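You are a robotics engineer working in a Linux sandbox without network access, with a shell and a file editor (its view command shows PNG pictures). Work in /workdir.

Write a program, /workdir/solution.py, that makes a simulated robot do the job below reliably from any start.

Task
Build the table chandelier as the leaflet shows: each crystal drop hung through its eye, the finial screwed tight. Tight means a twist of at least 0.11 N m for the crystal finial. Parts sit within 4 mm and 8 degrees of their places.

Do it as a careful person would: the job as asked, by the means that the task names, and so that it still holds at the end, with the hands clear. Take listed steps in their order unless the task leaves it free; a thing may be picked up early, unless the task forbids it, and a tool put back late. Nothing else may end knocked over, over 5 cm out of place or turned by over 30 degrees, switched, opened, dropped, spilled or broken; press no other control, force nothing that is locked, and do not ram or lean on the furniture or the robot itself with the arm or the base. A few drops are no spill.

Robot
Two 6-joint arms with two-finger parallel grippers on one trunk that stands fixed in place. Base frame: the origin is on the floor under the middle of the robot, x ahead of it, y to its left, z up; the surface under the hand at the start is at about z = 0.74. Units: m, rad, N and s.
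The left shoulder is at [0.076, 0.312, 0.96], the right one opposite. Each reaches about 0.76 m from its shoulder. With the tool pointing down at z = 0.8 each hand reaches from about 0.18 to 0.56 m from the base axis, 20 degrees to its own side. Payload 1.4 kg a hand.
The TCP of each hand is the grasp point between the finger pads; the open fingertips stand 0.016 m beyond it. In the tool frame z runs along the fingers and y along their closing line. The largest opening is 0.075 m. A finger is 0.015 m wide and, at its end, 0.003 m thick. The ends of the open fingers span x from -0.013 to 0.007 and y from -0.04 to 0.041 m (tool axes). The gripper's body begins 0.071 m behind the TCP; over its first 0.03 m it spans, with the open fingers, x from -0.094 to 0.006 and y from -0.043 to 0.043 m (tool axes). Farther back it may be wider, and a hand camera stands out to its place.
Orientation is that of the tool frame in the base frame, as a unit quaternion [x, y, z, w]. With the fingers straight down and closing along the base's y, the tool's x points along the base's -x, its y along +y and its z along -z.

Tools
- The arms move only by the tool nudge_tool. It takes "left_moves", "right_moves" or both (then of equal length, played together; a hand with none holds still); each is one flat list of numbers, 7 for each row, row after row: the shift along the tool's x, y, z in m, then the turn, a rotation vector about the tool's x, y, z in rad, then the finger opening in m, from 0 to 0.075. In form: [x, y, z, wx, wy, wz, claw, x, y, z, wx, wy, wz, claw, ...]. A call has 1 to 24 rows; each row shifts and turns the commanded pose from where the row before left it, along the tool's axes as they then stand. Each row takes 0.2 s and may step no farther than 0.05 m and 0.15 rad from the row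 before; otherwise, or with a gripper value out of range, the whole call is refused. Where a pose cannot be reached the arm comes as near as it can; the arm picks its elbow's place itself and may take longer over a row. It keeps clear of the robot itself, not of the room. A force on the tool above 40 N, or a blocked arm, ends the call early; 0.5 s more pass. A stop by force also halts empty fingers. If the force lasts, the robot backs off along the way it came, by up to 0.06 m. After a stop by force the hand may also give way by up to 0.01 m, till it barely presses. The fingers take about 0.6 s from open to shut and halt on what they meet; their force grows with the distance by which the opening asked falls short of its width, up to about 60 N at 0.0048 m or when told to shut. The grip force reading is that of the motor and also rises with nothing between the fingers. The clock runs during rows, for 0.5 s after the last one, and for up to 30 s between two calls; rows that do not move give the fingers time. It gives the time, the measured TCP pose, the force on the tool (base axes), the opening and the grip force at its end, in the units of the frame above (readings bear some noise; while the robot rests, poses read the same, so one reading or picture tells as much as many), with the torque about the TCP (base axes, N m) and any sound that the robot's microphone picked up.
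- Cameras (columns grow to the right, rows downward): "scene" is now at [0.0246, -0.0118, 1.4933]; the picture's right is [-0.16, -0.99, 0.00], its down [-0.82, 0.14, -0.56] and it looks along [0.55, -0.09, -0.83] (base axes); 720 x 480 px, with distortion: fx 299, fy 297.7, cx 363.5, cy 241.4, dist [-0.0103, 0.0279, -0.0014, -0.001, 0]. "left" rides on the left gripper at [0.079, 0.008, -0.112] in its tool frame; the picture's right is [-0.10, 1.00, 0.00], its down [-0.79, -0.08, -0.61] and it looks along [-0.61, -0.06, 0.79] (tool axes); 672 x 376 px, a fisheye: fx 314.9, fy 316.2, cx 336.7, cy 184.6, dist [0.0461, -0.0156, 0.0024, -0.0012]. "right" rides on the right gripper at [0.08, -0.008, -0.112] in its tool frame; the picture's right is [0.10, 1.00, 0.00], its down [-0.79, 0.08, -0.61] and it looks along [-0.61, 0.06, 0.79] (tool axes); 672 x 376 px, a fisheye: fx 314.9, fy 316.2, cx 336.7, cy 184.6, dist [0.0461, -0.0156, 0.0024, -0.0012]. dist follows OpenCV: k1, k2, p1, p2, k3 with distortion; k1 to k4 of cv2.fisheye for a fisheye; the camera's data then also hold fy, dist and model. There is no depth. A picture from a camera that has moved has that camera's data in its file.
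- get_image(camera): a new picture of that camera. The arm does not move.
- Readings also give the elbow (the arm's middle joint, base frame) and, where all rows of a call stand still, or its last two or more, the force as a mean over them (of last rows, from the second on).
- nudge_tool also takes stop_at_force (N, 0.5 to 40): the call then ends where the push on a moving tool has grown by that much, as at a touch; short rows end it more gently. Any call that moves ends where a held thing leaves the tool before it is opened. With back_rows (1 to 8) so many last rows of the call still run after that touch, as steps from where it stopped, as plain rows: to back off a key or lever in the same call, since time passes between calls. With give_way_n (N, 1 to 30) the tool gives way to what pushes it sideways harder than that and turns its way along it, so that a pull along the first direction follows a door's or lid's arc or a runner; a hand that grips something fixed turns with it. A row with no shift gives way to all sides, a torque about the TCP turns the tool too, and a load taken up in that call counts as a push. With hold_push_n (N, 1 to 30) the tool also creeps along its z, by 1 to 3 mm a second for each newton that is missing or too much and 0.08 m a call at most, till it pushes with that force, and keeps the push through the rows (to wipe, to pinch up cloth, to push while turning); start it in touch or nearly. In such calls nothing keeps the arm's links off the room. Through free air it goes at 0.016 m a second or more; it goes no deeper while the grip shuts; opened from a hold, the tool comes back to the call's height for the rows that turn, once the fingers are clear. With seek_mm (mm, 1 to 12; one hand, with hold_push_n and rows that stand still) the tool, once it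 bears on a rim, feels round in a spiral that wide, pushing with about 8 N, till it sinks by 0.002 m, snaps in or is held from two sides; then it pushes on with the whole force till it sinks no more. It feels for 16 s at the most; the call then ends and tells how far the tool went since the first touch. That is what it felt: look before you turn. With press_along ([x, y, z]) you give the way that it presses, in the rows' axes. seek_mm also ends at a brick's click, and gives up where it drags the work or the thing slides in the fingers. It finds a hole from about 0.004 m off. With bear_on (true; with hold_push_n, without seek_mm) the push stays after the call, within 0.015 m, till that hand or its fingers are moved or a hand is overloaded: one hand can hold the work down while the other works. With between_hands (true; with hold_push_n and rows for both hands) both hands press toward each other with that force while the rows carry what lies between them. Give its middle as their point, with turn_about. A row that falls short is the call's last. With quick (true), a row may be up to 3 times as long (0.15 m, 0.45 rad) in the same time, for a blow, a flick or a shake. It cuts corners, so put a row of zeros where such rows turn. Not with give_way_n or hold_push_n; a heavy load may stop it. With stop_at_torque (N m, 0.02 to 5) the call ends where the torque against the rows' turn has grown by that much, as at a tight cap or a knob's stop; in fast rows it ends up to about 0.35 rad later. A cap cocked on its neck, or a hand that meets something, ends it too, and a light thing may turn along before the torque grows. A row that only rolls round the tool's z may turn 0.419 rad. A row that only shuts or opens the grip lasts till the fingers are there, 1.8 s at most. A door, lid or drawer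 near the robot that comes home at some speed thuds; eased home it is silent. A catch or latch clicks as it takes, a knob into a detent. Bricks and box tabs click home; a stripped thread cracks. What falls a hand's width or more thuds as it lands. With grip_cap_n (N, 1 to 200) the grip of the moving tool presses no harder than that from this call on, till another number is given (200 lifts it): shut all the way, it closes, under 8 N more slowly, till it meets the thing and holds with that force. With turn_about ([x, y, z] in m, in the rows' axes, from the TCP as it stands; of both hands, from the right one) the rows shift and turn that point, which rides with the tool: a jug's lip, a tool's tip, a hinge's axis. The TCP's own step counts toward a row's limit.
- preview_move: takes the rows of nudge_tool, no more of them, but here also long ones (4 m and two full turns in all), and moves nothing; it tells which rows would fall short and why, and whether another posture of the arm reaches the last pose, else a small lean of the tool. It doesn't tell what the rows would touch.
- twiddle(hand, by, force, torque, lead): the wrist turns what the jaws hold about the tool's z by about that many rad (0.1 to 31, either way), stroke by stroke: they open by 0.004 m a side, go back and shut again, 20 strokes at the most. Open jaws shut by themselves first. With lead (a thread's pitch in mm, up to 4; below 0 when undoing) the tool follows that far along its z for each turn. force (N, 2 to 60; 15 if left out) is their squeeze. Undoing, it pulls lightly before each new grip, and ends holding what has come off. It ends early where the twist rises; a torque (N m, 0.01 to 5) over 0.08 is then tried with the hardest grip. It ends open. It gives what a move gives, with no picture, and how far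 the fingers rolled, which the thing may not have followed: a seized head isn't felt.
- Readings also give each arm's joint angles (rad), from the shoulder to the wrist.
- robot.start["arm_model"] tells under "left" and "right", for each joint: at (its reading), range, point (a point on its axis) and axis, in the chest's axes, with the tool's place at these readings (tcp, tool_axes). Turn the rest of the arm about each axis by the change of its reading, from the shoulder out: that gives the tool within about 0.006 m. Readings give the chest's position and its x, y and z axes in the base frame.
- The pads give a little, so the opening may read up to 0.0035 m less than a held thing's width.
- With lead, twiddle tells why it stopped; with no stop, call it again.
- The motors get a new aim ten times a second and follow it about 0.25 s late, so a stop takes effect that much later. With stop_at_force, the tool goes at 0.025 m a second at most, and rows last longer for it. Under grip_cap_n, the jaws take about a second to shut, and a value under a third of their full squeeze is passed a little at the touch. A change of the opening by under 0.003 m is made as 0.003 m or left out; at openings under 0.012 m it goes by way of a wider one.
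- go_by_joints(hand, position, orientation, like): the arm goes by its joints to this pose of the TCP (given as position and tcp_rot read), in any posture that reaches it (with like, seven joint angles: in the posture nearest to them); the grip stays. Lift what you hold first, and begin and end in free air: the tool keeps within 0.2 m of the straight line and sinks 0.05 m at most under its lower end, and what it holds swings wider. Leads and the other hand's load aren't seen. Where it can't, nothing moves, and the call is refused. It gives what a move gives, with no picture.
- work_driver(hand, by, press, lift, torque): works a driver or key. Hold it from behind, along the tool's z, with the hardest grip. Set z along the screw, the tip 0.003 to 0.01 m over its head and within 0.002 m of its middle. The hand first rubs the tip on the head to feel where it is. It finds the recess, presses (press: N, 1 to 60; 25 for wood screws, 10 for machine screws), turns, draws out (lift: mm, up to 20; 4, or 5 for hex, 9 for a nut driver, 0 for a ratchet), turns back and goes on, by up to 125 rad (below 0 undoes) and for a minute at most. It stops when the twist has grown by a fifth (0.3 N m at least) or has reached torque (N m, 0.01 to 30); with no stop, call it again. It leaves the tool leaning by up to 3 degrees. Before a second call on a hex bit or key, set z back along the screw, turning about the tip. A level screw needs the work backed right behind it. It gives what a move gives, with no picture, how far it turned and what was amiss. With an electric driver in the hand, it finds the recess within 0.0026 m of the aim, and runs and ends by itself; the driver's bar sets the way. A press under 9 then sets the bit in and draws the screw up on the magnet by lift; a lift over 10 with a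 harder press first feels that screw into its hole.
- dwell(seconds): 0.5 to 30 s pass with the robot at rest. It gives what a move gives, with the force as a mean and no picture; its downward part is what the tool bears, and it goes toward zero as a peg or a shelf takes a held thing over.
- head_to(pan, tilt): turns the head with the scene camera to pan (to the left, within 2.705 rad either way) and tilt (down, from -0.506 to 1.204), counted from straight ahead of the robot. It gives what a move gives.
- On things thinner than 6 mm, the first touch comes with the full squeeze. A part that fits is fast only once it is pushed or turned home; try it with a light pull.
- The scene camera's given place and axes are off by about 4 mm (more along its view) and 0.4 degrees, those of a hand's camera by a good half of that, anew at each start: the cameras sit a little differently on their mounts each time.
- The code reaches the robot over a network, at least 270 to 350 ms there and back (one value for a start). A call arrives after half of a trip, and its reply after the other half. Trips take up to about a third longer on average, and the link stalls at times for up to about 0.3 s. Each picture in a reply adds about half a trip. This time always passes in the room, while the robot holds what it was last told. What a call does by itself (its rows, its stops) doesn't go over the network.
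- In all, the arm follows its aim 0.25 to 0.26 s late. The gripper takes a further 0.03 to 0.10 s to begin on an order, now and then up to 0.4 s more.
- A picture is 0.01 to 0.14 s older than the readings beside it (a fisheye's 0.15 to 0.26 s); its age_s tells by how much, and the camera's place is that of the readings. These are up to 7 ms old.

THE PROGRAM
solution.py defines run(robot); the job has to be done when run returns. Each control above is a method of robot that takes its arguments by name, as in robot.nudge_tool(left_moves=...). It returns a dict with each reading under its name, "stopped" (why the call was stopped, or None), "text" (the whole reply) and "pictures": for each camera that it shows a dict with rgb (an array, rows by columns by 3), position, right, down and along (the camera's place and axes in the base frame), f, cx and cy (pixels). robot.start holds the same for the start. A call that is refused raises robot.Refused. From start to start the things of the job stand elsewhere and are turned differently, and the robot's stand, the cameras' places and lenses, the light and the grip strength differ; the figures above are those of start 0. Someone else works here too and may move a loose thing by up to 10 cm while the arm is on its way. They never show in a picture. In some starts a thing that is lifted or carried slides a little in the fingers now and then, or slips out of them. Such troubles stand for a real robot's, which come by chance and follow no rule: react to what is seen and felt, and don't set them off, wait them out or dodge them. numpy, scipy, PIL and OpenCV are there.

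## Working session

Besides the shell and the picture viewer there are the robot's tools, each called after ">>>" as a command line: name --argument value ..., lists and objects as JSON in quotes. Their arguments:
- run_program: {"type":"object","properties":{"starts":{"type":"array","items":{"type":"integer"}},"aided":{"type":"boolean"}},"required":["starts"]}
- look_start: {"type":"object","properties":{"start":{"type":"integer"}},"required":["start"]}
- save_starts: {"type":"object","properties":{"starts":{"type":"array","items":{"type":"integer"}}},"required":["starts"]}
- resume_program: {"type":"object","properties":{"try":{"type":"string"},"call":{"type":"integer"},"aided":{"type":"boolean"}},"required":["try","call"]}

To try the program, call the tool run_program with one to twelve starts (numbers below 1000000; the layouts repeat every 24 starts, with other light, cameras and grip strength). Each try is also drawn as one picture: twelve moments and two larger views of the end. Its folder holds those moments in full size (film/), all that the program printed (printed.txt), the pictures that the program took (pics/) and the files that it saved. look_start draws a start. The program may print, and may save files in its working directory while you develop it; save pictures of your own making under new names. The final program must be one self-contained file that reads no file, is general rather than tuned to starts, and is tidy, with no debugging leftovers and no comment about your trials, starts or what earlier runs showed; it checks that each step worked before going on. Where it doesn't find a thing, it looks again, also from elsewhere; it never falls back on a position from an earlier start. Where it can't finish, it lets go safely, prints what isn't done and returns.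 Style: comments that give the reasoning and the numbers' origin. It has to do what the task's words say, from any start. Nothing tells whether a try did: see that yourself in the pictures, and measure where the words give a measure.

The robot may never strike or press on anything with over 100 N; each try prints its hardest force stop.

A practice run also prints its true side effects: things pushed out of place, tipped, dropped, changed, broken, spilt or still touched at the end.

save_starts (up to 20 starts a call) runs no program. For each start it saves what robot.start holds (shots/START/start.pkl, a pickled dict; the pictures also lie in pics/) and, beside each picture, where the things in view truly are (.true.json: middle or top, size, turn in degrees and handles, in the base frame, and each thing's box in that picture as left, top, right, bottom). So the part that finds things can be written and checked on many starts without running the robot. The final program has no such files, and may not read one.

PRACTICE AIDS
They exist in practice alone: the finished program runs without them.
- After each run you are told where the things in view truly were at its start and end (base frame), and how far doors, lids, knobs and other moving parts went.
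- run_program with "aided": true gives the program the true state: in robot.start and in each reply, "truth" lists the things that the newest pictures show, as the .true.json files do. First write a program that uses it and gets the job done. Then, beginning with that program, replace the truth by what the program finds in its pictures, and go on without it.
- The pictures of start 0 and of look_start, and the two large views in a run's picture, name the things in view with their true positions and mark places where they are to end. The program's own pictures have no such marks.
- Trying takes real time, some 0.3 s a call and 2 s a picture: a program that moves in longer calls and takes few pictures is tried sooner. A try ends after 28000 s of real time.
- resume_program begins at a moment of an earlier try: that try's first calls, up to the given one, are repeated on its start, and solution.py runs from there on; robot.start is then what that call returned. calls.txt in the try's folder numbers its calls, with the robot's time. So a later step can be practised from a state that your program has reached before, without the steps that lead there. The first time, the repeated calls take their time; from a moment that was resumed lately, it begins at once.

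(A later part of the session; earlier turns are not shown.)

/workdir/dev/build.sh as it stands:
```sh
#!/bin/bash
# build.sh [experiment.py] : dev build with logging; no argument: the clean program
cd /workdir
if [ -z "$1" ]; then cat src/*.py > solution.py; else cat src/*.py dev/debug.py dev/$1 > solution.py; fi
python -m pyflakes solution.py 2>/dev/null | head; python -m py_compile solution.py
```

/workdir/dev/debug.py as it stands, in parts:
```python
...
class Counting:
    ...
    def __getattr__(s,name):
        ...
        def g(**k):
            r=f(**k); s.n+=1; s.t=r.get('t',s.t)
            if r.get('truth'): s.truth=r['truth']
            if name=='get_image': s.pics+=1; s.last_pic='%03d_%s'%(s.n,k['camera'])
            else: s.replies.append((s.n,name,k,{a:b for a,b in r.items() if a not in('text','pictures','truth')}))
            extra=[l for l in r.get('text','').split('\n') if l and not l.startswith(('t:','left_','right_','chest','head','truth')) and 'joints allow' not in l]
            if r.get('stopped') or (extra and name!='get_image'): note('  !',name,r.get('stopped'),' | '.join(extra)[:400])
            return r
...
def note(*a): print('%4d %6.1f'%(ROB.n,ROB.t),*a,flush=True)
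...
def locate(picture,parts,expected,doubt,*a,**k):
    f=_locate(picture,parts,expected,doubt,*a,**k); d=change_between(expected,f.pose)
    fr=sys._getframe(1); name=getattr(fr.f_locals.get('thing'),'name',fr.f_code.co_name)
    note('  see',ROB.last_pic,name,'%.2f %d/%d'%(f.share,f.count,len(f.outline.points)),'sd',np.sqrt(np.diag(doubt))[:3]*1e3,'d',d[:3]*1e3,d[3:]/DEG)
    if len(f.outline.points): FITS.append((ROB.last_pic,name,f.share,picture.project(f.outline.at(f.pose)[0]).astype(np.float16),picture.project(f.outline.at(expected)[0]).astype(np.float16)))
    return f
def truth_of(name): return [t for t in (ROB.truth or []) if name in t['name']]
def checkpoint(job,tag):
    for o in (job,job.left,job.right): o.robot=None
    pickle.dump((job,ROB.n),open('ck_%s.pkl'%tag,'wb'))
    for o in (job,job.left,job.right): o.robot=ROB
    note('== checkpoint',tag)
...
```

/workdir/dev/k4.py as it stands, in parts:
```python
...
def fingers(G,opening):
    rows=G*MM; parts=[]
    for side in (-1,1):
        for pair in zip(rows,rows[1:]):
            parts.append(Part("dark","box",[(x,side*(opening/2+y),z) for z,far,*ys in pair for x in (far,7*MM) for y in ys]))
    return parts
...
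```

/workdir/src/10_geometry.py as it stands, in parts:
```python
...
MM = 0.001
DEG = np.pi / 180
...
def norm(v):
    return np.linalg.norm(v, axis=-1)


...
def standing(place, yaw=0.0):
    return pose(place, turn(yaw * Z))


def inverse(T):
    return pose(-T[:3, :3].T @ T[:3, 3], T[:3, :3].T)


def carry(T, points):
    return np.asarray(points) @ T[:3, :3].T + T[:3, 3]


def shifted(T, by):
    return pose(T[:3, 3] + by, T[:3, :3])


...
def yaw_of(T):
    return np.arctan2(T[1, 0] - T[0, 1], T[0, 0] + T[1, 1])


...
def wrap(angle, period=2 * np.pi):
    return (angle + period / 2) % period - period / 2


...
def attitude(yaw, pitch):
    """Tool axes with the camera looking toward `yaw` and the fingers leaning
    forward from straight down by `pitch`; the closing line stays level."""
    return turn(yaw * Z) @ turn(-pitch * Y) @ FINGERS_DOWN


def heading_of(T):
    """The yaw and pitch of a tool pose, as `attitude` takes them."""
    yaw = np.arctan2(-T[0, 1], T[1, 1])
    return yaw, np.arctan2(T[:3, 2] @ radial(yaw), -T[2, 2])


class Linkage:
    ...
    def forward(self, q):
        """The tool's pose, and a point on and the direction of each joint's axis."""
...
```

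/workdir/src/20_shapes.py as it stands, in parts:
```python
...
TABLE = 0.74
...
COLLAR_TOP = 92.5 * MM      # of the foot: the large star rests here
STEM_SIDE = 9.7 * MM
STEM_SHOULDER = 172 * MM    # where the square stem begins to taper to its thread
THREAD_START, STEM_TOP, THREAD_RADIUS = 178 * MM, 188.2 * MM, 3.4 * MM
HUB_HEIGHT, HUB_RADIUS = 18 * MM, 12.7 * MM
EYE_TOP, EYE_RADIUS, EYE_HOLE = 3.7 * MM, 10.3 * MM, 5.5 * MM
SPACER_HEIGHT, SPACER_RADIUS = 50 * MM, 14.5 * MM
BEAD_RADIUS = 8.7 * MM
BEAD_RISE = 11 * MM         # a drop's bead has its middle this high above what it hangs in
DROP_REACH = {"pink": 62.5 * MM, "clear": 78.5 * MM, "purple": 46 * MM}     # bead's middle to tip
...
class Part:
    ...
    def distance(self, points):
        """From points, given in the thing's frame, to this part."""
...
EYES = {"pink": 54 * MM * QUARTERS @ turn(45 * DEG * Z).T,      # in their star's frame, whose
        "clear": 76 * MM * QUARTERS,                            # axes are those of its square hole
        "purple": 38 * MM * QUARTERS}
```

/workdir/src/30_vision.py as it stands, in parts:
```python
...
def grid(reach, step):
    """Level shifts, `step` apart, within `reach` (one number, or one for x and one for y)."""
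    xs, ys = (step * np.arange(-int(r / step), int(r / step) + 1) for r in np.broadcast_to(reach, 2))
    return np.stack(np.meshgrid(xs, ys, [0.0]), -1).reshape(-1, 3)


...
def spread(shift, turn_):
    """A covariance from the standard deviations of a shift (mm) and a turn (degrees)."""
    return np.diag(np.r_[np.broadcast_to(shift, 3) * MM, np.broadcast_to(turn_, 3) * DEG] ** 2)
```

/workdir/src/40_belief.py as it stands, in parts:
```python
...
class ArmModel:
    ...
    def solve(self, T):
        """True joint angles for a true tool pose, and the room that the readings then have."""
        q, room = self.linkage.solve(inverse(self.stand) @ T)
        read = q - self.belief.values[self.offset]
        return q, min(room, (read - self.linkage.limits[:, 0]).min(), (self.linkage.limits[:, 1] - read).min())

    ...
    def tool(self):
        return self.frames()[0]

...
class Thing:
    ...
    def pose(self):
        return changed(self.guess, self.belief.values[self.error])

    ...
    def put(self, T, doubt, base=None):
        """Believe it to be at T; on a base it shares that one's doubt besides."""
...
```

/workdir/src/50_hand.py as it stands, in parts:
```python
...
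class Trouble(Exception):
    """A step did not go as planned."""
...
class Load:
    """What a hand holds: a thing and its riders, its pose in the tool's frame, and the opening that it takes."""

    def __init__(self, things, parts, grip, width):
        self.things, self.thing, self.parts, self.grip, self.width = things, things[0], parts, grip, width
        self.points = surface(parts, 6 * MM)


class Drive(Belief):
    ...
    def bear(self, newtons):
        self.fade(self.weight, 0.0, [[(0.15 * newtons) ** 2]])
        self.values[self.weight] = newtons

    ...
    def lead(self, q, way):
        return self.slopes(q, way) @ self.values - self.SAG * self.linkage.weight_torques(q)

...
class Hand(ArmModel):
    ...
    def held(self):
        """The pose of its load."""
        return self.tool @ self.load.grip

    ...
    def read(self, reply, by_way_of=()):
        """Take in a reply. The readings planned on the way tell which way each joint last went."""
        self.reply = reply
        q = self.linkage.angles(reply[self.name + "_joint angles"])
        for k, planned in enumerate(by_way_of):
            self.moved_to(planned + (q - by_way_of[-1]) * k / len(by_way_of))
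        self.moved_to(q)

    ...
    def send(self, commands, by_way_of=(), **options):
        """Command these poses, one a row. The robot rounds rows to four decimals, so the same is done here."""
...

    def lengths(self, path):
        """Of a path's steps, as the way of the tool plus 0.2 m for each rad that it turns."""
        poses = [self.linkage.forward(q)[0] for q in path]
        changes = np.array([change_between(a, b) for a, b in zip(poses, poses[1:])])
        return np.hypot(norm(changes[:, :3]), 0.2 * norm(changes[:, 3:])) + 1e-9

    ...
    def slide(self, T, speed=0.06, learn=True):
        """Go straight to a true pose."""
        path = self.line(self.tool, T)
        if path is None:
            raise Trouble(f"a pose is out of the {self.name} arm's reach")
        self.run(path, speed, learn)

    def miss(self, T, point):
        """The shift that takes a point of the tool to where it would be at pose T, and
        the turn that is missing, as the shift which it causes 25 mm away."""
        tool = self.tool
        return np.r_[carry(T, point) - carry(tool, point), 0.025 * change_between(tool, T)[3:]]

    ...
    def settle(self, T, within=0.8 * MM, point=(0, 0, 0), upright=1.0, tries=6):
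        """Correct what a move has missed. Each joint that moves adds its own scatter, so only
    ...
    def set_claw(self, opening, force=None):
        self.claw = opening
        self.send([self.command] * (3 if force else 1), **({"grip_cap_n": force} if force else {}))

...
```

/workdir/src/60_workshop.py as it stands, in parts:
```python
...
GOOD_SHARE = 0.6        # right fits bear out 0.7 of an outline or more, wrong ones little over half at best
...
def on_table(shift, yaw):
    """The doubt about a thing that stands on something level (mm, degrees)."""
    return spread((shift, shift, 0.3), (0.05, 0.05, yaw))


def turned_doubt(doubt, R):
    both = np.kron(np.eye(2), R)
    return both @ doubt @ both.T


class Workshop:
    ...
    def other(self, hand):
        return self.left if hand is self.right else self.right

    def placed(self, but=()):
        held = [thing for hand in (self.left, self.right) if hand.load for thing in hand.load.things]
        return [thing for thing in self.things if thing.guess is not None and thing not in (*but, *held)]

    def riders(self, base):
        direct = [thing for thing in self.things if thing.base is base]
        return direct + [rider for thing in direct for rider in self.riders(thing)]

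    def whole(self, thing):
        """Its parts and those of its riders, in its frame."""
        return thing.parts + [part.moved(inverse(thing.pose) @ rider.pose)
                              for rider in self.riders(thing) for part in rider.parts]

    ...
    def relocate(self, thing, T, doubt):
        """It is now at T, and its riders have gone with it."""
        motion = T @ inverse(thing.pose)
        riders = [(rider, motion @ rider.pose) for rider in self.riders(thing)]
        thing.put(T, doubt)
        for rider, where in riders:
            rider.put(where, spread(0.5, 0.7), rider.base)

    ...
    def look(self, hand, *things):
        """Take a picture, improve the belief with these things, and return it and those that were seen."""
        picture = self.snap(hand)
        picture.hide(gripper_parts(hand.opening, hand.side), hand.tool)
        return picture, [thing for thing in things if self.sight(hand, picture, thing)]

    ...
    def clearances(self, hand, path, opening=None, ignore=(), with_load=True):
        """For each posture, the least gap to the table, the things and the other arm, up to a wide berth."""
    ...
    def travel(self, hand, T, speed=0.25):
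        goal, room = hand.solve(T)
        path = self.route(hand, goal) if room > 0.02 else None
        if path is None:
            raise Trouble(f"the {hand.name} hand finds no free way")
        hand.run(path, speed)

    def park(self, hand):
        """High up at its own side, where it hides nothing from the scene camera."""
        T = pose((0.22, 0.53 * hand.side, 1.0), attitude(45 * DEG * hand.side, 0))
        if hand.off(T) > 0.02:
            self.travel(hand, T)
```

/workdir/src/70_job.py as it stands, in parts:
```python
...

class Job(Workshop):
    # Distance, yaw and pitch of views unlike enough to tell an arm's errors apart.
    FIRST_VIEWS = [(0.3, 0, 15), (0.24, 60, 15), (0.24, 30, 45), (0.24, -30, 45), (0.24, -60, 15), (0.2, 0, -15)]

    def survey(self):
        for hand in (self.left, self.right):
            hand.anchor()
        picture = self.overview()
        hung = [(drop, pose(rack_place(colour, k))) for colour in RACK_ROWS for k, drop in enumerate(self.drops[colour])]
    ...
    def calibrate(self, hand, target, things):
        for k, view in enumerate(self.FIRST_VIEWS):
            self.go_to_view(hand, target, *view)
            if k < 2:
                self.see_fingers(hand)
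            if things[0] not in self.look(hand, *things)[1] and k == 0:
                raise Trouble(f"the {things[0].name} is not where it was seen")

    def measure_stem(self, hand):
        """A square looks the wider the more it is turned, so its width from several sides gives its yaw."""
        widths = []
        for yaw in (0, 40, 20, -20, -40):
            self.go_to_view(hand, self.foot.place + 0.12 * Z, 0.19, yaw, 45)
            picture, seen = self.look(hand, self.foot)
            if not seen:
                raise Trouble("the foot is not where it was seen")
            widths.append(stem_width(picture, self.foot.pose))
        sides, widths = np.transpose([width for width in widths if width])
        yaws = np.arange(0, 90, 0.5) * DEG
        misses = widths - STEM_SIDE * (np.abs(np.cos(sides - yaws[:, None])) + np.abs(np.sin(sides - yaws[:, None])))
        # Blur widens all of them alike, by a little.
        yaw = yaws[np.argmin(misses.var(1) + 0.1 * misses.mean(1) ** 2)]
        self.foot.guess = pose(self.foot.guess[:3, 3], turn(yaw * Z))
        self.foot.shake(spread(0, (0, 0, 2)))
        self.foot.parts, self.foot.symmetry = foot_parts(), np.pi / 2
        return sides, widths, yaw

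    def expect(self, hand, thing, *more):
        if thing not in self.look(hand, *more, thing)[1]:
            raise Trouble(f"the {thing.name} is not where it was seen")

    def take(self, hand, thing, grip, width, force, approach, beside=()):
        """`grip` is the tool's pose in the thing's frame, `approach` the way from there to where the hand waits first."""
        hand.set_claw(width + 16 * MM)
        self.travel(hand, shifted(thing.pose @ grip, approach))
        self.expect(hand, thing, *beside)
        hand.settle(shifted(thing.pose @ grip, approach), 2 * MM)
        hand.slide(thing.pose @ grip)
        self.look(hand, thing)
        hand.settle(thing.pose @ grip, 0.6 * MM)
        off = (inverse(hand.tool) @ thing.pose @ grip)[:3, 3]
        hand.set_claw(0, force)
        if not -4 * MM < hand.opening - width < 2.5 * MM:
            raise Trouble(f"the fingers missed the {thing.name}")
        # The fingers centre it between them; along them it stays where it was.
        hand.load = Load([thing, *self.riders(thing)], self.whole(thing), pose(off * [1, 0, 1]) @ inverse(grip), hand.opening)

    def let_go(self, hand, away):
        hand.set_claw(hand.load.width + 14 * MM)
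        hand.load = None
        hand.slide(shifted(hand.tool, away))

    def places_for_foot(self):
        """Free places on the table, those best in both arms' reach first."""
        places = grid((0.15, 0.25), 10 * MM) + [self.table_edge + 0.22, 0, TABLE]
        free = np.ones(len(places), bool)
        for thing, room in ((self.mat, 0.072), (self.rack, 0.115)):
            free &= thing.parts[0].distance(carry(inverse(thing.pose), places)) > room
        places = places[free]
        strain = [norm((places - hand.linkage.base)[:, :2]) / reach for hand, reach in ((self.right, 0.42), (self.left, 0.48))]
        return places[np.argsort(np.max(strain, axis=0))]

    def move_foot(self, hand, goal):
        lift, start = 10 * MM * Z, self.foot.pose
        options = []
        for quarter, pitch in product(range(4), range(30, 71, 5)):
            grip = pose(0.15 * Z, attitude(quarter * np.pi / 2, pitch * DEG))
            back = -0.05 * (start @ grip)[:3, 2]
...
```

```bash
cd /workdir; python - <<'E'
p='src/70_job.py'; s=open(p).read()
a=s.index('    def expect(')
s=s[:a].replace("yaws[np.argmin(misses.var(1) + 0.1 * misses.mean(1) ** 2)]","yaws[np.argmin(np.abs(misses - np.clip(np.median(misses, 1), -0.3 * MM, 0.3 * MM)[:, None]).sum(1))]")+'''    def expect(self, hand, thing, *more):
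        if thing not in self.look(hand, *more, thing)[1]:
            raise Trouble(f"the {thing.name} is not where it was seen")

    # Taking and placing.

    def ease(self, hand, poses, opening, ignore):
        """1 if these tool poses are well within reach and 10 mm clear of everything; 0 or less if they won't do."""
        solved = [hand.solve(T) for T in poses]
        room = min(room for _, room in solved) - 0.06
        if room < 0:
            return room - 1
        return min(1, room / 0.25, self.clearances(hand, [q for q, _ in solved], opening, ignore, False).min() / (10 * MM))

    def best_heading(self, hand, T, grip, rise, opening, ignore, yaws=None):
        """Of the turns about the vertical by `yaws`, the one that serves best for a grip on a thing at T and for
        the way straight up from there, and how well it does. The arm's own direction is preferred."""
        way = T[:3, 3] - hand.linkage.base
        ahead = np.arctan2(way[1], way[0]) - heading_of(T @ grip)[0]
        best = -np.inf, T
        for yaw in sorted(ahead + np.arange(-90, 91, 10) * DEG if yaws is None else yaws, key=lambda yaw: abs(wrap(yaw - ahead))):
            turned, awkward = T @ standing((0, 0, 0), yaw), 0.15 * abs(wrap(yaw - ahead))
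            if 1 - awkward > best[0]:
                poses = [shifted(turned @ grip, share * rise * Z) for share in (0, 0.3, 1)]
                best = max(best, (self.ease(hand, poses, opening, ignore) - awkward, turned), key=lambda option: option[0])
        return best

    def take(self, hand, thing, grip, hold, approach, beside=()):
        """`grip` is the tool's pose in the thing's frame, `approach` the way from there to where the hand waits first."""
        hand.set_claw(hold.opening)
        self.travel(hand, shifted(thing.pose @ grip, approach))
        self.expect(hand, thing, *beside)
        hand.settle(shifted(thing.pose @ grip, approach), 2.5 * MM)
        hand.slide(thing.pose @ grip)
        self.look(hand, thing)
        hand.settle(thing.pose @ grip, 1 * MM)
        hand.set_claw(0, hold.force)
        if not -4 * MM < hand.opening - hold.width < 2.5 * MM:
            raise Trouble(f"the fingers missed the {thing.name}")
        # The fingers centre it between them; along them it stays where it was.
        off = (inverse(hand.tool) @ thing.pose @ grip)[:3, 3]
        hand.load = Load([thing, *self.riders(thing)], self.whole(thing), pose(off * [1, 0, 1]) @ inverse(grip), hold)
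        hand.drive.bear(hold.weight)

    def see_load(self, hand, picture):
        """Measure how the load sits in the fingers. Their pads fix its place between them and two of its turns."""
        load, R = hand.load, hand.tool[:3, :3]
        others = [(other.parts, other.pose) for other in self.placed((self.mat, self.leaflet))]
        fit = locate(picture, load.parts, hand.held, turned_doubt(spread((1, 0.5, 1), (1, 2, 1)), R), others)
        if fit.share >= GOOD_SHARE:
            load.grip = inverse(hand.tool) @ fit.pose
        return fit.share >= GOOD_SHARE

    def let_go(self, hand, away):
        hand.drive.bear(0)
        hand.claw = hand.load.hold.opening
        hand.load = None
        hand.rest()
        hand.set_claw(hand.claw)
        hand.slide(shifted(hand.tool, away))

    def fit_on(self, hand, base, seat, tip, depths, guides):
        """Bring the load over its seat, given in the base's frame, and lower it. `tip` is the point of it
        that has to find the way in, and `depths` the heights over the seat at which it is lined up and checked."""
        def goal(height):
            return shifted(base.pose @ seat @ inverse(hand.load.grip), height * Z)

        def line_up(height, within):
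            picture, seen = self.look(hand, *guides)
            if not seen:
                raise Trouble(f"the {guides[0].name} is not where it was seen")
            self.see_load(hand, picture)
            hand.settle(goal(height), within, carry(hand.load.grip, tip), upright=0.3)

        entrance, *further = depths
        self.travel(hand, goal(entrance + 25 * MM), 0.15)
        line_up(entrance + 8 * MM, 1.5 * MM)
        line_up(entrance + 4 * MM, 0.8 * MM)
        for height in further:
            hand.slide(goal(height), 0.04, learn=False)
            lag = (hand.tool - goal(height))[2, 3]
            note('  lag', height * 1e3, hand.miss(goal(height), carry(hand.load.grip, tip)) * 1e3)
            self.look(hand)
        hand.slide(goal(-2 * MM), 0.04, learn=False)
        note('  seat', hand.miss(goal(0), carry(hand.load.grip, tip)) * 1e3)
        if abs((hand.tool - goal(0))[2, 3]) > 3 * MM:
            raise Trouble(f"the {hand.load.thing.name} does not go down")
        thing = hand.load.thing
        self.let_go(hand, 45 * MM * Z)
        thing.put(base.pose @ seat, spread((0.6, 0.6, 0.4), (0.7, 0.7, 3 if thing.symmetry else 0.01)), base)
        self.expect(hand, thing, *guides)

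    def plan(self, hand, thing, hold, pitches, lift, base, seats, rise, headings=None):
        """The grip and the seat (in the base's frame) that serve best; the pitch is the same at both ends."""
        best = -np.inf, None, None
        for rank, pitch in enumerate(pitches):
            if best[0] > 0.9 - 0.03 * rank:
                break
            grip = hold.grip(pitch * DEG)
            if headings is None:
                pairs = [(self.best_heading(hand, thing.pose, grip, lift, hold.opening, [thing]),
                          self.best_heading(hand, base.pose @ seat, grip, rise, hold.opening, [thing])) for seat in seats]
            else:
                pairs = [(self.best_heading(hand, thing.pose, grip, lift, hold.opening, [thing], heading + np.arange(4) * np.pi / 2),
                          self.best_heading(hand, base.pose @ seat, grip, rise, hold.opening, [thing], heading + np.arange(4) * np.pi / 2))
                         for seat in seats for heading in headings]
            for (here, start), (there, end) in pairs:
                turned = inverse(thing.pose) @ start
                best = max(best, (min(here, there) - 0.03 * rank, turned @ grip, inverse(base.pose) @ end @ inverse(turned)),
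                           key=lambda option: option[0])
        note('plan', thing.name, best[0], np.array(heading_of(best[1])) / DEG)
        if best[0] < 0:
            raise Trouble(f"the {hand.name} hand cannot take the {thing.name} to its place")
        return best[1:]

    def stack(self, thing, hold, height, guides, headings=None):
        """Put a star or the spacer over the stem, so that its underside rests at this height."""
        hand, rise = self.right, STEM_TOP - height
        grip, seat = self.plan(hand, thing, hold, (20, 25, 15, 30, 35, 40, 45), 45 * MM, self.foot, [pose(height * Z)],
                               rise + 25 * MM, headings)
        self.take(hand, thing, grip, hold, 45 * MM * Z, [other for other in (self.large_star, self.small_star)
                                                         if other is not thing and other.base is None])
        hand.slide(shifted(hand.tool, 35 * MM * Z))
        self.see_load(hand, self.look(hand)[0])
        self.fit_on(hand, self.foot, seat, (0, 0, 0), [rise, THREAD_START - height, STEM_SHOULDER - 8 * MM - height, 0], guides)

    def hang(self, colour, star):
        hand, reach = self.left, DROP_REACH[colour]
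        drop = next(drop for drop in self.drops[colour] if drop.base is self.rack)
        seats = [pose(eye + (EYE_TOP + BEAD_RISE) * Z) for eye in EYES[colour]]
        seats = [seat for seat in seats if all(norm(carry(star.pose, seat[:3, 3]) - other.place) > 10 * MM for other in self.drops[colour])]
        depth = reach - BEAD_RISE
        grip, seat = self.plan(hand, drop, BEAD_HOLD, (20, 25, 15, 30, 10, 35, 40, 45), depth + 15 * MM, star, seats, depth + 25 * MM)
        self.take(hand, drop, grip, BEAD_HOLD, 35 * MM * Z, [self.rack])
        drop.base = None
        hand.slide(shifted(hand.tool, (depth + 15 * MM) * Z))
        self.see_load(hand, self.look(hand)[0])
        self.fit_on(hand, star, seat, -reach * Z, [depth, depth - 15 * MM, 0], [star, self.foot])

    def places_for_foot(self):
        """Free places on the table, those best in both arms' reach first."""
        places = grid((0.15, 0.25), 10 * MM) + [self.table_edge + 0.22, 0, TABLE]
        free = np.ones(len(places), bool)
        for thing, room in ((self.mat, 0.072), (self.rack, 0.115)):
            free &= thing.parts[0].distance(carry(inverse(thing.pose), places)) > room
        places = places[free]
        strain = [norm((places - hand.linkage.base)[:, :2]) / reach for hand, reach in ((self.right, 0.42), (self.left, 0.48))]
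        return places[np.argsort(np.max(strain, axis=0))]

    def move_foot(self, hand, goal):
        lift, start = 8 * MM * Z, self.foot.pose
        options = []
        for quarter, pitch in product(range(4), range(30, 71, 5)):
            grip = standing((0, 0, 0), quarter * np.pi / 2) @ STEM_HOLD.grip(pitch * DEG)
            back = -0.05 * (start @ grip)[:3, 2]
            room = min(hand.solve(T)[1] for T in (shifted(start @ grip, lift), shifted(start @ grip, back), goal @ grip))
            options.append((min(room, 0.4) - 0.004 * abs(pitch - 45), grip, back))
        _, grip, back = max(options, key=lambda option: option[0])
        self.take(hand, self.foot, grip, STEM_HOLD, back)
        hand.slide(shifted(start @ grip, lift), 0.01)
        hand.settle(shifted(start @ grip, lift), 2 * MM)
        self.look(hand)
        hand.slide(shifted(goal @ grip, lift))
        hand.settle(shifted(goal @ grip, lift), 2 * MM)
        self.look(hand)
        hand.slide(shifted(goal @ grip, -2 * MM * Z), 0.01, learn=False)
        hand.drive.bear(0)
        hand.rest()
        T = hand.held
        self.relocate(self.foot, standing(np.r_[T[:2, 3], TABLE], yaw_of(T)), on_table(3, 1.5))
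        self.let_go(hand, -0.05 * hand.tool[:3, 2])
        self.expect(hand, self.foot)
'''
s=s.replace('''class Job(Workshop):''','''class Hold:
    """How a thing is gripped: the point of it that comes between the pads, how far that lies beyond the TCP
    along the fingers, its width, the room left on either side before closing, the squeeze and its weight in N."""

    def __init__(self, height, beyond, width, margin, force, weight):
        self.height, self.beyond, self.width, self.force, self.weight = height, beyond, width, force, weight
        self.opening = width + 2 * margin

    def grip(self, pitch):
        return pose(self.height * Z, attitude(0, pitch)) @ pose(-self.beyond * Z)


STEM_HOLD = Hold(0.145, 3 * MM, STEM_SIDE, 8 * MM, 50, 8.0)
LARGE_STAR_HOLD = Hold(14 * MM, 10 * MM, 2 * HUB_RADIUS, 7 * MM, 35, 1.0)
SMALL_STAR_HOLD = Hold(14 * MM, 10 * MM, 2 * HUB_RADIUS, 7 * MM, 35, 0.5)
SPACER_HOLD = Hold(30 * MM, 3 * MM, 2 * SPACER_RADIUS, 7 * MM, 15, 0.5)
BEAD_HOLD = Hold(0, 8 * MM, 2 * BEAD_RADIUS, 6 * MM, 12, 0.15)


class Job(Workshop):''')
open(p,'w').write(s)
p='src/50_hand.py'; s=open(p).read()
s=s.replace('''and the opening that it takes."""

    def __init__(self, things, parts, grip, width):
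        self.things, self.thing, self.parts, self.grip, self.width = things, things[0], parts, grip, width''','''and how it is held."""

    def __init__(self, things, parts, grip, hold):
        self.things, self.thing, self.parts, self.grip, self.hold = things, things[0], parts, grip, hold''')
s=s.replace('''    def lengths(self, path):''','''    def rest(self):
        """Stop pressing on anything: aim at where the hand stands."""
        self.send([self.linkage.forward(self.q + self.drive.lead(self.q, np.zeros(6)))[0]])

    def lengths(self, path):''')
open(p,'w').write(s)
p='src/70_job.py'; s=open(p).read()
s=s.replace('''        hand.claw = hand.load.hold.opening
        hand.load = None
        hand.rest()
        hand.set_claw(hand.claw)
''','''        hand.rest()
        hand.set_claw(hand.load.hold.opening)
        hand.load = None
''')
open(p,'w').write(s)
p='dev/debug.py'; s=open(p).read()
s=s.replace("'joints allow' not in l","'joints allow' not in l and not l.startswith(('left joints','right joints'))").replace("if r.get('stopped') or (extra","if r.get('stopped') or (extra")
open(p,'w').write(s)
E
grep -n "joints allow" dev/debug.py | cut -c1-250; sed -n 50p runs/010_start8/out.txt
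cat > dev/x4.py <<'E'
def tr(j,*names):
    for n in names: note('   truth',[(t['name'][:6],(np.array(t['centre'])*1e3).round().tolist(),t['yaw'],t['tilt']) for t in truth_of(n)])
def experiment(robot):
    j=Job(robot); j.survey(); note('edge',j.table_edge,[(t.name,(t.place*1e3).round()) for t in j.placed() if 'drop' not in t.name])
    j.calibrate(j.right,(j.large_star.place+j.small_star.place)/2,[j.large_star,j.small_star,j.mat,j.spacer,j.foot])
    s,w,y=j.measure_stem(j.right); note('stem',s/DEG,w*1e3,y/DEG); tr(j,'foot')
    checkpoint(j,'a')
    P=j.places_for_foot(); note(P[:3]*1e3)
    j.move_foot(j.right,standing(P[0],yaw_of(j.foot.pose))); note(j.foot.place*1e3,yaw_of(j.foot.pose)/DEG); tr(j,'foot')
    checkpoint(j,'b')
    s,w,y=j.measure_stem(j.right); note('stem',s/DEG,w*1e3,y/DEG); tr(j,'foot')
    j.stack(j.large_star,LARGE_STAR_HOLD,COLLAR_TOP,[j.foot],np.arange(3)*30*DEG); tr(j,'foot','large')
    j.park(j.right)
    j.calibrate(j.left,j.rack.place+0.06*Z,[j.rack,j.foot,j.large_star])
    checkpoint(j,'c')
    for k in range(2): j.hang('pink',j.large_star); tr(j,'pink')
    j.hang('clear',j.large_star); tr(j,'clear')
E
dev/build.sh x4.py
```

```text
14:            extra=[l for l in r.get('text','').split('\n') if l and not l.startswith(('t:','left_','right_','chest','head','truth')) and 'joints allow' not in l and not l.startswith(('left joints','right joints'))]
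  21   58.0   ! nudge_tool None right joints allow a turn about the tool's z of: [2.094, -2.094]
```

>>> run_program --starts '[8,4]' --aided true

```text
start 8: the program ran to its end; ended at 262 s after 115 calls; force stops 0; side effects: cd drop stand is still touched; picture: runs/013_start8/film.png
truly, at the start (base frame, m): chandelier foot middle [0.468, 0.005, 0.835], turned -15.0 degrees; large star middle [0.503, -0.228, 0.759], turned -26.0 degrees; crystal spacer middle [0.447, -0.343, 0.775], turned -71.0 degrees; small star middle [0.374, -0.254, 0.759], turned -26.0 degrees; clear crystal drop middle [0.589, 0.294, 0.804], turned -114.0 degrees; clear crystal drop middle [0.571, 0.253, 0.804], turned -114.0 degrees; clear crystal drop middle [0.553, 0.213, 0.804], turned -114.0 degrees; clear crystal drop middle [0.535, 0.173, 0.804], turned -114.0 degrees; pink crystal drop middle [0.521, 0.324, 0.796], turned -114.0 degrees; pink crystal drop middle [0.503, 0.284, 0.796], turned -114.0 degrees; pink crystal drop middle [0.485, 0.244, 0.796], turned -114.0 degrees; pink crystal drop middle [0.467, 0.204, 0.796], turned -114.0 degrees; purple crystal drop middle [0.452, 0.355, 0.788], turned -114.0 degrees; purple crystal drop middle [0.434, 0.315, 0.788], turned -114.0 degrees; purple crystal drop middle [0.416, 0.275, 0.788], turned -114.0 degrees; purple crystal drop middle [0.398, 0.235, 0.788], turned -114.0 degrees
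truly, at the end (base frame, m): chandelier foot middle [0.316, -0.039, 0.835], turned -15.0 degrees; large star middle [0.317, -0.038, 0.844], turned -14.0 degrees; crystal spacer middle [0.447, -0.343, 0.775], turned -71.0 degrees; small star middle [0.374, -0.254, 0.759], turned -26.0 degrees; clear crystal drop middle [0.571, 0.253, 0.804], turned -114.0 degrees; clear crystal drop middle [0.553, 0.213, 0.804], turned -114.0 degrees; clear crystal drop middle [0.535, 0.173, 0.804], turned -114.0 degrees; pink crystal drop middle [0.521, 0.324, 0.796], turned -114.0 degrees; pink crystal drop middle [0.503, 0.284, 0.796], turned -114.0 degrees; pink crystal drop middle [0.485, 0.244, 0.796], turned -114.0 degrees; pink crystal drop middle [0.467, 0.204, 0.796], turned -114.0 degrees; purple crystal drop middle [0.452, 0.355, 0.788], turned -114.0 degrees; purple crystal drop middle [0.434, 0.315, 0.788], turned -114.0 degrees; purple crystal drop middle [0.416, 0.275, 0.788], turned -114.0 degrees; purple crystal drop middle [0.398, 0.234, 0.788], turned -114.0 degrees; crystal finial middle [0.387, -0.364, 0.769], turned -71.0 degrees
END Trouble('the fingers missed the pink drop') calls 115 pics 43 t 261.7 cpu 40

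start 4: the program ran to its end; ended at 179 s after 79 calls; force stops 0; side effects: cd large is still touched; picture: runs/013_start4/film.png
truly, at the start (base frame, m): chandelier foot middle [0.593, 0.012, 0.835], turned -127.0 degrees; large star middle [0.616, -0.249, 0.759], turned -41.0 degrees; crystal spacer middle [0.533, -0.346, 0.775], turned -86.0 degrees; small star middle [0.485, -0.241, 0.759], turned -41.0 degrees; clear crystal drop middle [0.613, 0.345, 0.804], turned -79.0 degrees; clear crystal drop middle [0.621, 0.302, 0.804], turned -79.0 degrees; clear crystal drop middle [0.63, 0.258, 0.804], turned -79.0 degrees; clear crystal drop middle [0.638, 0.215, 0.804], turned -79.0 degrees; pink crystal drop middle [0.54, 0.331, 0.796], turned -79.0 degrees; pink crystal drop middle [0.548, 0.288, 0.796], turned -79.0 degrees; pink crystal drop middle [0.556, 0.245, 0.796], turned -79.0 degrees; pink crystal drop middle [0.564, 0.201, 0.796], turned -79.0 degrees; purple crystal drop middle [0.466, 0.317, 0.788], turned -79.0 degrees; purple crystal drop middle [0.474, 0.274, 0.788], turned -79.0 degrees; purple crystal drop middle [0.482, 0.231, 0.788], turned -79.0 degrees; purple crystal drop middle [0.49, 0.188, 0.788], turned -79.0 degrees
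truly, at the end (base frame, m): chandelier foot middle [0.417, -0.057, 0.835], turned -127.0 degrees; large star middle [0.417, -0.058, 0.969], turned 13.0 degrees; crystal spacer middle [0.533, -0.346, 0.775], turned -86.0 degrees; small star middle [0.485, -0.241, 0.759], turned -41.0 degrees; clear crystal drop middle [0.613, 0.345, 0.804], turned -79.0 degrees; clear crystal drop middle [0.621, 0.302, 0.804], turned -79.0 degrees; clear crystal drop middle [0.63, 0.258, 0.804], turned -79.0 degrees; clear crystal drop middle [0.638, 0.215, 0.804], turned -79.0 degrees; pink crystal drop middle [0.54, 0.331, 0.796], turned -79.0 degrees; pink crystal drop middle [0.548, 0.288, 0.796], turned -79.0 degrees; pink crystal drop middle [0.556, 0.245, 0.796], turned -79.0 degrees; pink crystal drop middle [0.564, 0.201, 0.796], turned -79.0 degrees; purple crystal drop middle [0.466, 0.317, 0.788], turned -79.0 degrees; purple crystal drop middle [0.474, 0.274, 0.788], turned -79.0 degrees; purple crystal drop middle [0.482, 0.231, 0.788], turned -79.0 degrees; purple crystal drop middle [0.49, 0.188, 0.788], turned -79.0 degrees
END Trouble('the foot is not where it was seen') calls 79 pics 28 t 178.7 cpu 27
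```

```bash
cd /workdir; cat > dev/lg.sh <<'E'
#!/bin/bash
# lg.sh run from to : compact log
awk -v a=$2 -v b=$3 '($1+0>=a && $1+0<=b) || ($1+0==0 && last>=a && last<=b) {print} {if($1+0>0) last=$1+0}' /workdir/runs/$1/out.txt | grep -v "joints allow" | sed -E "s/ +/ /g; s/\[ /[/g; s/\. / /g; s/\.\]/]/g; s/ \]/]/g; s/-0 /0 /g" | if [ -z "$4" ]; then sed -E "s/ dq .* w / w /"; else cat; fi | cut -c1-${W:-200}
E
chmod +x dev/lg.sh; dev/lg.sh 013_start8 30 86; dev/lg.sh 013_start8 103 200
```

```text
 30 77.7 see 030_right foot 0.94 58/158 sd [1 1.3 1.2] d [0.9 -1.1 0.6] [0 -0.1 -0.1]
 30 77.7 stem [-144 -98.5 -128.5 -159.2 171] [13.5 13.3 12.9 13.6 10.1] 75.5
 30 77.7 truth [('chande', [468.0, 5.0, 835.0], -15.0, 0)]
 30 77.7 == checkpoint a
 30 77.7 [[320 -40 740]
 [320 -30 740]
 [330 -40 740]]
 31 79.7 claw r (0.0257,) -> 0.0254 0.1
 33 87.3 mv r 15 at [462 -35 923] [75 45] err [-0.3 1.5 0.7] [-0.3 -0.5 -0.1] w 0.00
 34 87.3 see 034_right foot 0.83 105/256 sd [1.3 1.1 1.2] d [1.1 -0.5 0.3] [0 0 0]
 35 90.9 mv r 8 at [471 -1 888] [76 45] err [-0.1 -0.8 1.6] [0.1 -0.1 0.2] w 0.00
 36 90.9 see 036_right foot 0.87 153/310 sd [0.9 0.9 0.9] d [-1.4 0.2 -0.8] [0 0.1 0.8]
 37 93.3 mv r 2 at [471 -1 888] [77 45] err [0 0.1 1.8] [0.2 0.1 -0.2] w 0.00
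 38 95.2 mv r 2 at [471 -1 888] [76 46] err [-1.5 -0.8 -2.2] [-0.1 0.3 -0] w 0.00
 39 97.1 mv r 2 at [472 -1 887] [76 46] err [-0.7 -0.4 -1.3] [-0.1 0.1 -0] w 0.00
 40 98.9 mv r 2 at [472 -1 887] [76 46] err [-0.2 -0.6 -0.3] [-0.1 -0.1 0.2] w 0.00
 41 100.8 mv r 2 at [472 -1 887] [76 46] err [0 0 0.3] [-0.1 -0.2 0.3] w 0.00
 42 102.4 claw r (0, 50) -> 0.0097 55.3
 43 105.9 mv r 8 at [471 -1 896] [75 45] err [0.8 1.4 -0.6] [0.8 0.1 0.5] w 7.21
 45 110.1 mv r 11 at [396 -21 895] [76 45] err [0.3 1.6 -1] [0.3 0.2 0.3] w 7.08
 46 113.7 mv r 11 at [319 -42 895] [75 45] err [-0.3 0.4 0.6] [0.1 0.3 0.1] w 7.16
 48 117.7 mv r 10 at [319 -42 885] [75 45] err [1.2 1.5 5] [0.2 0.2 0.1] w 7.16
 51 121.5 claw r (0.0257,) -> 0.0259 0.0
 52 124.6 mv r 8 at [312 -76 924] [76 45] err [1.3 0.6 0.7] [0 -0.2 -0] w 0.00
 53 124.6 see 053_right foot 0.85 103/261 sd [4.7 4.1 1.2] d [-0.3 -1.8 -0] [0 0.1 -0]
 53 124.6 [320.1 -40.5 740] 75.62914210938848
 53 124.6 truth [('chande', [316.0, -39.0, 835.0], -15.0, 0)]
 53 124.6 == checkpoint b
 54 128.3 mv r 5 at [270 -82 925] [45 45] err [0.6 -0.6 2.5] [0.2 -0.2 -0.5] w 0.00
 55 128.3 see 055_right foot 0.89 108/180 sd [1.2 1.3 1.2] d [0.3 -0.4 0.5] [0.1 0 -0.2]
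 56 132.7 mv r 7 at [314 -106 925] [90 45] err [-1.1 -1 -2] [0 0.1 0.4] w 0.00
 57 132.7 see 057_right foot 0.88 98/173 sd [1.4 1.1 1] d [0.6 0.5 0.8] [0.1 0 -0.1]
 58 136.3 mv r 5 at [282 -94 925] [60 45] err [1.5 -0.1 3.3] [0.4 -0.3 -0.8] w 0.00
 59 136.3 see 059_right foot 0.93 111/183 sd [1.2 1.1 1.1] d [-0.4 0.2 0.3] [0 0 0]
 60 139.9 mv r 5 at [261 -68 925] [30 45] err [1.6 -0.2 -1.6] [-0.1 0.1 -0.6] w 0.00
 61 139.9 see 061_right foot 0.97 119/171 sd [1 1.2 1.1] d [0.5 0.3 0.6] [0.1 -0.1 -0]
 62 143.5 mv r 5 at [255 -34 925] [0 45] err [-0.2 -1.2 -1.7] [0 0 -0.5] w 0.00
 63 143.5 see 063_right foot 0.96 117/168 sd [1 1.3 0.9] d [0.6 0.5 0.7] [0.2 -0.1 0.1]
 63 143.5 stem [-135.3 -90.2 -120.2 -150.2 180] [16.7 11.6 10 13.5 11.6] 75.5
 63 143.5 truth [('chande', [316.0, -39.0, 835.0], -15.0, 0)]
 63 143.5 plan large star 0.5632554179337119 [-60 35]
 64 145.8 claw r (0.0394,) -> 0.0397 0.1
 65 151.0 mv r 17 at [500 -233 818] [4 35] err [-0.1 2.5 1.1] [-0.3 -0.3 -0.2] w 0.00
 66 151.0 see 066_right small star 0.00 0/293 sd [1.1 0.8 0.7] d [0 0 0] [0 0 0]
 66 151.0 see 066_right large star 0.85 185/341 sd [1.1 0.9 1] d [-0.5 -0.6 -0.4] [-0.1 0.1 -0]
 67 153.5 mv r 2 at [500 -233 818] [3 35] err [1 0.8 1.8] [0.2 -0.2 0.1] w 0.00
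 68 156.3 mv r 7 at [500 -233 773] [4 35] err [-1.3 0.1 -0] [0 0 -0.1] w 0.00
 69 156.3 see 069_right large star 0.75 259/360 sd [0.8 0.7 0.8] d [-0.6 0.7 -0.4] [0 0.1 0.1]
 70 158.8 mv r 2 at [500 -233 773] [3 35] err [-0.2 -0.2 -0.1] [-0.2 0 0.2] w 0.00
 71 160.8 claw r (0, 35) -> 0.0257 32.2
 72 163.6 mv r 6 at [500 -234 808] [4 35] err [1.4 0.2 0.9] [0 -0.3 -0] w 0.95
 73 163.6 see 073_right see_load 0.73 246/358 sd [1 0.5 1] d [0.6 0 -0.2] [0 -0.1 0]
 74 168.6 mv r 13 at [434 -124 953] [9 34] err [0.6 0.3 -0.5] [0 -0.2 0.5] w 0.88
 75 172.5 mv r 12 at [314 -43 976] [15 35] err [-0.6 0.6 -7.6] [-0.9 0.8 0.3] w 0.97
 76 172.5 see 076_right foot 0.91 49/185 sd [1.1 1.2 0.9] d [0.5 0.2 0.4] [0.1 0 0.6]
 76 172.5 see 076_right see_load 0.75 245/343 sd [1 0.6 1] d [-0.2 0.1 0.2] [-0.1 0 0.1]
 77 175.0 mv r 2 at [314 -43 959] [16 34] err [0 0.1 -0.4] [0.1 0.1 0] w 0.97
 78 175.0 see 078_right foot 0.91 49/177 sd [0.7 0.7 0.6] d [0.6 -0.4 0.2] [0 0 -0.2]
 78 175.0 see 078_right see_load 0.78 249/339 sd [1 0.6 1] d [0 0 -0] [0 0 0]
 79 177.6 mv r 2 at [314 -42 956] [15 34] err [0.3 0.3 0.4] [0 0 0.2] w 0.97
 80 180.0 mv r 5 at [314 -43 941] [16 35] err [-0.4 0.4 2.6] [0.4 -0.2 -0.1] w 0.97
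 80 180.0 lag 85.49999999999999 [0.3 -0.5 -2.6 -0.2 0.1 0.1]
 82 183.0 mv r 5 at [314 -43 927] [16 35] err [0 0.4 1.4] [0 0.1 -0.1] w 0.97
 82 183.0 lag 71.50000000000001 [0.1 -0.4 -1.4 0 -0.1 0.1]
 84 188.0 mv r 15 at [314 -43 855] [16 35] err [0.3 0 1.8] [0.1 -0.1 -0.1] w 0.97
 84 188.0 lag 0.0 [-0.3 0 -1.8 -0.1 0.1 0.1]
 86 190.6 mv r 3 at [314 -43 853] [16 35] err [0.5 -0.3 3.3] [0.1 -0.1 -0.2] w 0.97
 86 190.6 seat [-0.5 0.3 -1.3 0 0 0.1]
 103 230.1 mv l 6 at [473 296 906] [-65 15] err [-2.1 0.9 0.9] [0.2 0.3 -0.1] w 0.00
 104 230.1 see 104_left rack 0.88 496/702 sd [1.5 1.1 1.1] d [0 0.2 -0.7] [0 0.1 0.1]
 104 230.1 see 104_left foot 1.00 43/78 sd [0.9 1 0.8] d [-1.7 0.6 0.3] [0 0.1 -0.2]
 104 230.1 see 104_left large star 0.71 25/60 sd [0.6 0.8 0.6] d [0.1 0 -0.3] [0 0 -0.1]
 105 235.0 mv l 8 at [500 255 876] [-5 -0] err [0.3 0 2.6] [-0.1 -0.2 0.5] w 0.00
 106 235.0 see 106_left rack 0.88 465/865 sd [1.3 1 1.2] d [-1.3 0.5 0.3] [0.1 0.2 -0]
 106 235.0 see 106_left foot 1.00 16/88 sd [0.8 0.9 0.8] d [-0.5 0.1 0.1] [0 0 -0.1]
 106 235.0 see 106_left large star 0.00 0/77 sd [0.7 0.9 0.8] d [0 0 0] [0 0 0]
 106 235.0 == checkpoint c
 106 235.0 plan pink drop 0.21310526231113958 [91.1 20]
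 107 245.0 claw l (0.0294,) -> 0.0289 0.0
 108 250.2 mv l 11 at [470 201 865] [67 20] err [0.9 0.5 -0.5] [0 -0.4 0.7] w 0.00
 109 250.2 see 109_left rack 0.83 379/653 sd [1.3 1 1] d [1 -0.6 1] [0 -0.1 -0.2]
 109 250.2 see 109_left pink drop 0.92 23/25 sd [0.7 0.7 0.5] d [0.1 -0.1 -0] [0 0 -0]
 110 253.5 mv l 6 at [470 200 830] [67 20] err [-0.4 0.1 1.6] [-0.1 -0.3 0.1] w 0.00
 111 253.5 see 111_left pink drop 0.81 30/37 sd [0.7 0.7 0.7] d [-0.2 -0.5 -0.6] [0 0.1 -0]
 112 256.0 mv l 2 at [470 201 830] [67 20] err [-0.3 0.5 1.2] [0 0 0.1] w 0.00
 113 257.8 mv l 2 at [470 200 830] [67 20] err [0 0.6 -1.1] [0.1 0 0.2] w 0.00
 114 259.7 mv l 2 at [470 200 830] [67 20] err [-0.1 0.1 -0.6] [0 0 0.1] w 0.00
 115 261.7 claw l (0, 12) -> 0.0219 15.0
Traceback (most recent call last):
 File "solution.py", line 1572, in run
 try: experiment(ROB)
 ~~~~~~~~~~^^^^^
 File "solution.py", line 1592, in experiment
 for k in range(2): j.hang('pink',j.large_star); tr(j,'pink')
 ~~~~~~^^^^^^^^^^^^^^^^^^^^^
 File "solution.py", line 1473, in hang
 self.take(hand, drop, grip, BEAD_HOLD, 35 * MM * Z, [self.rack])
 ~~~~~~~~~^^^^^^^^^^^^^^^^^^^^^^^^^^^^^^^^^^^^^^^^^^^^^^^^^^^^^^^
 File "solution.py", line 1379, in take
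 raise Trouble(f"the fingers missed the {thing.name}")
<run_path>.Trouble: the fingers missed the pink drop
```

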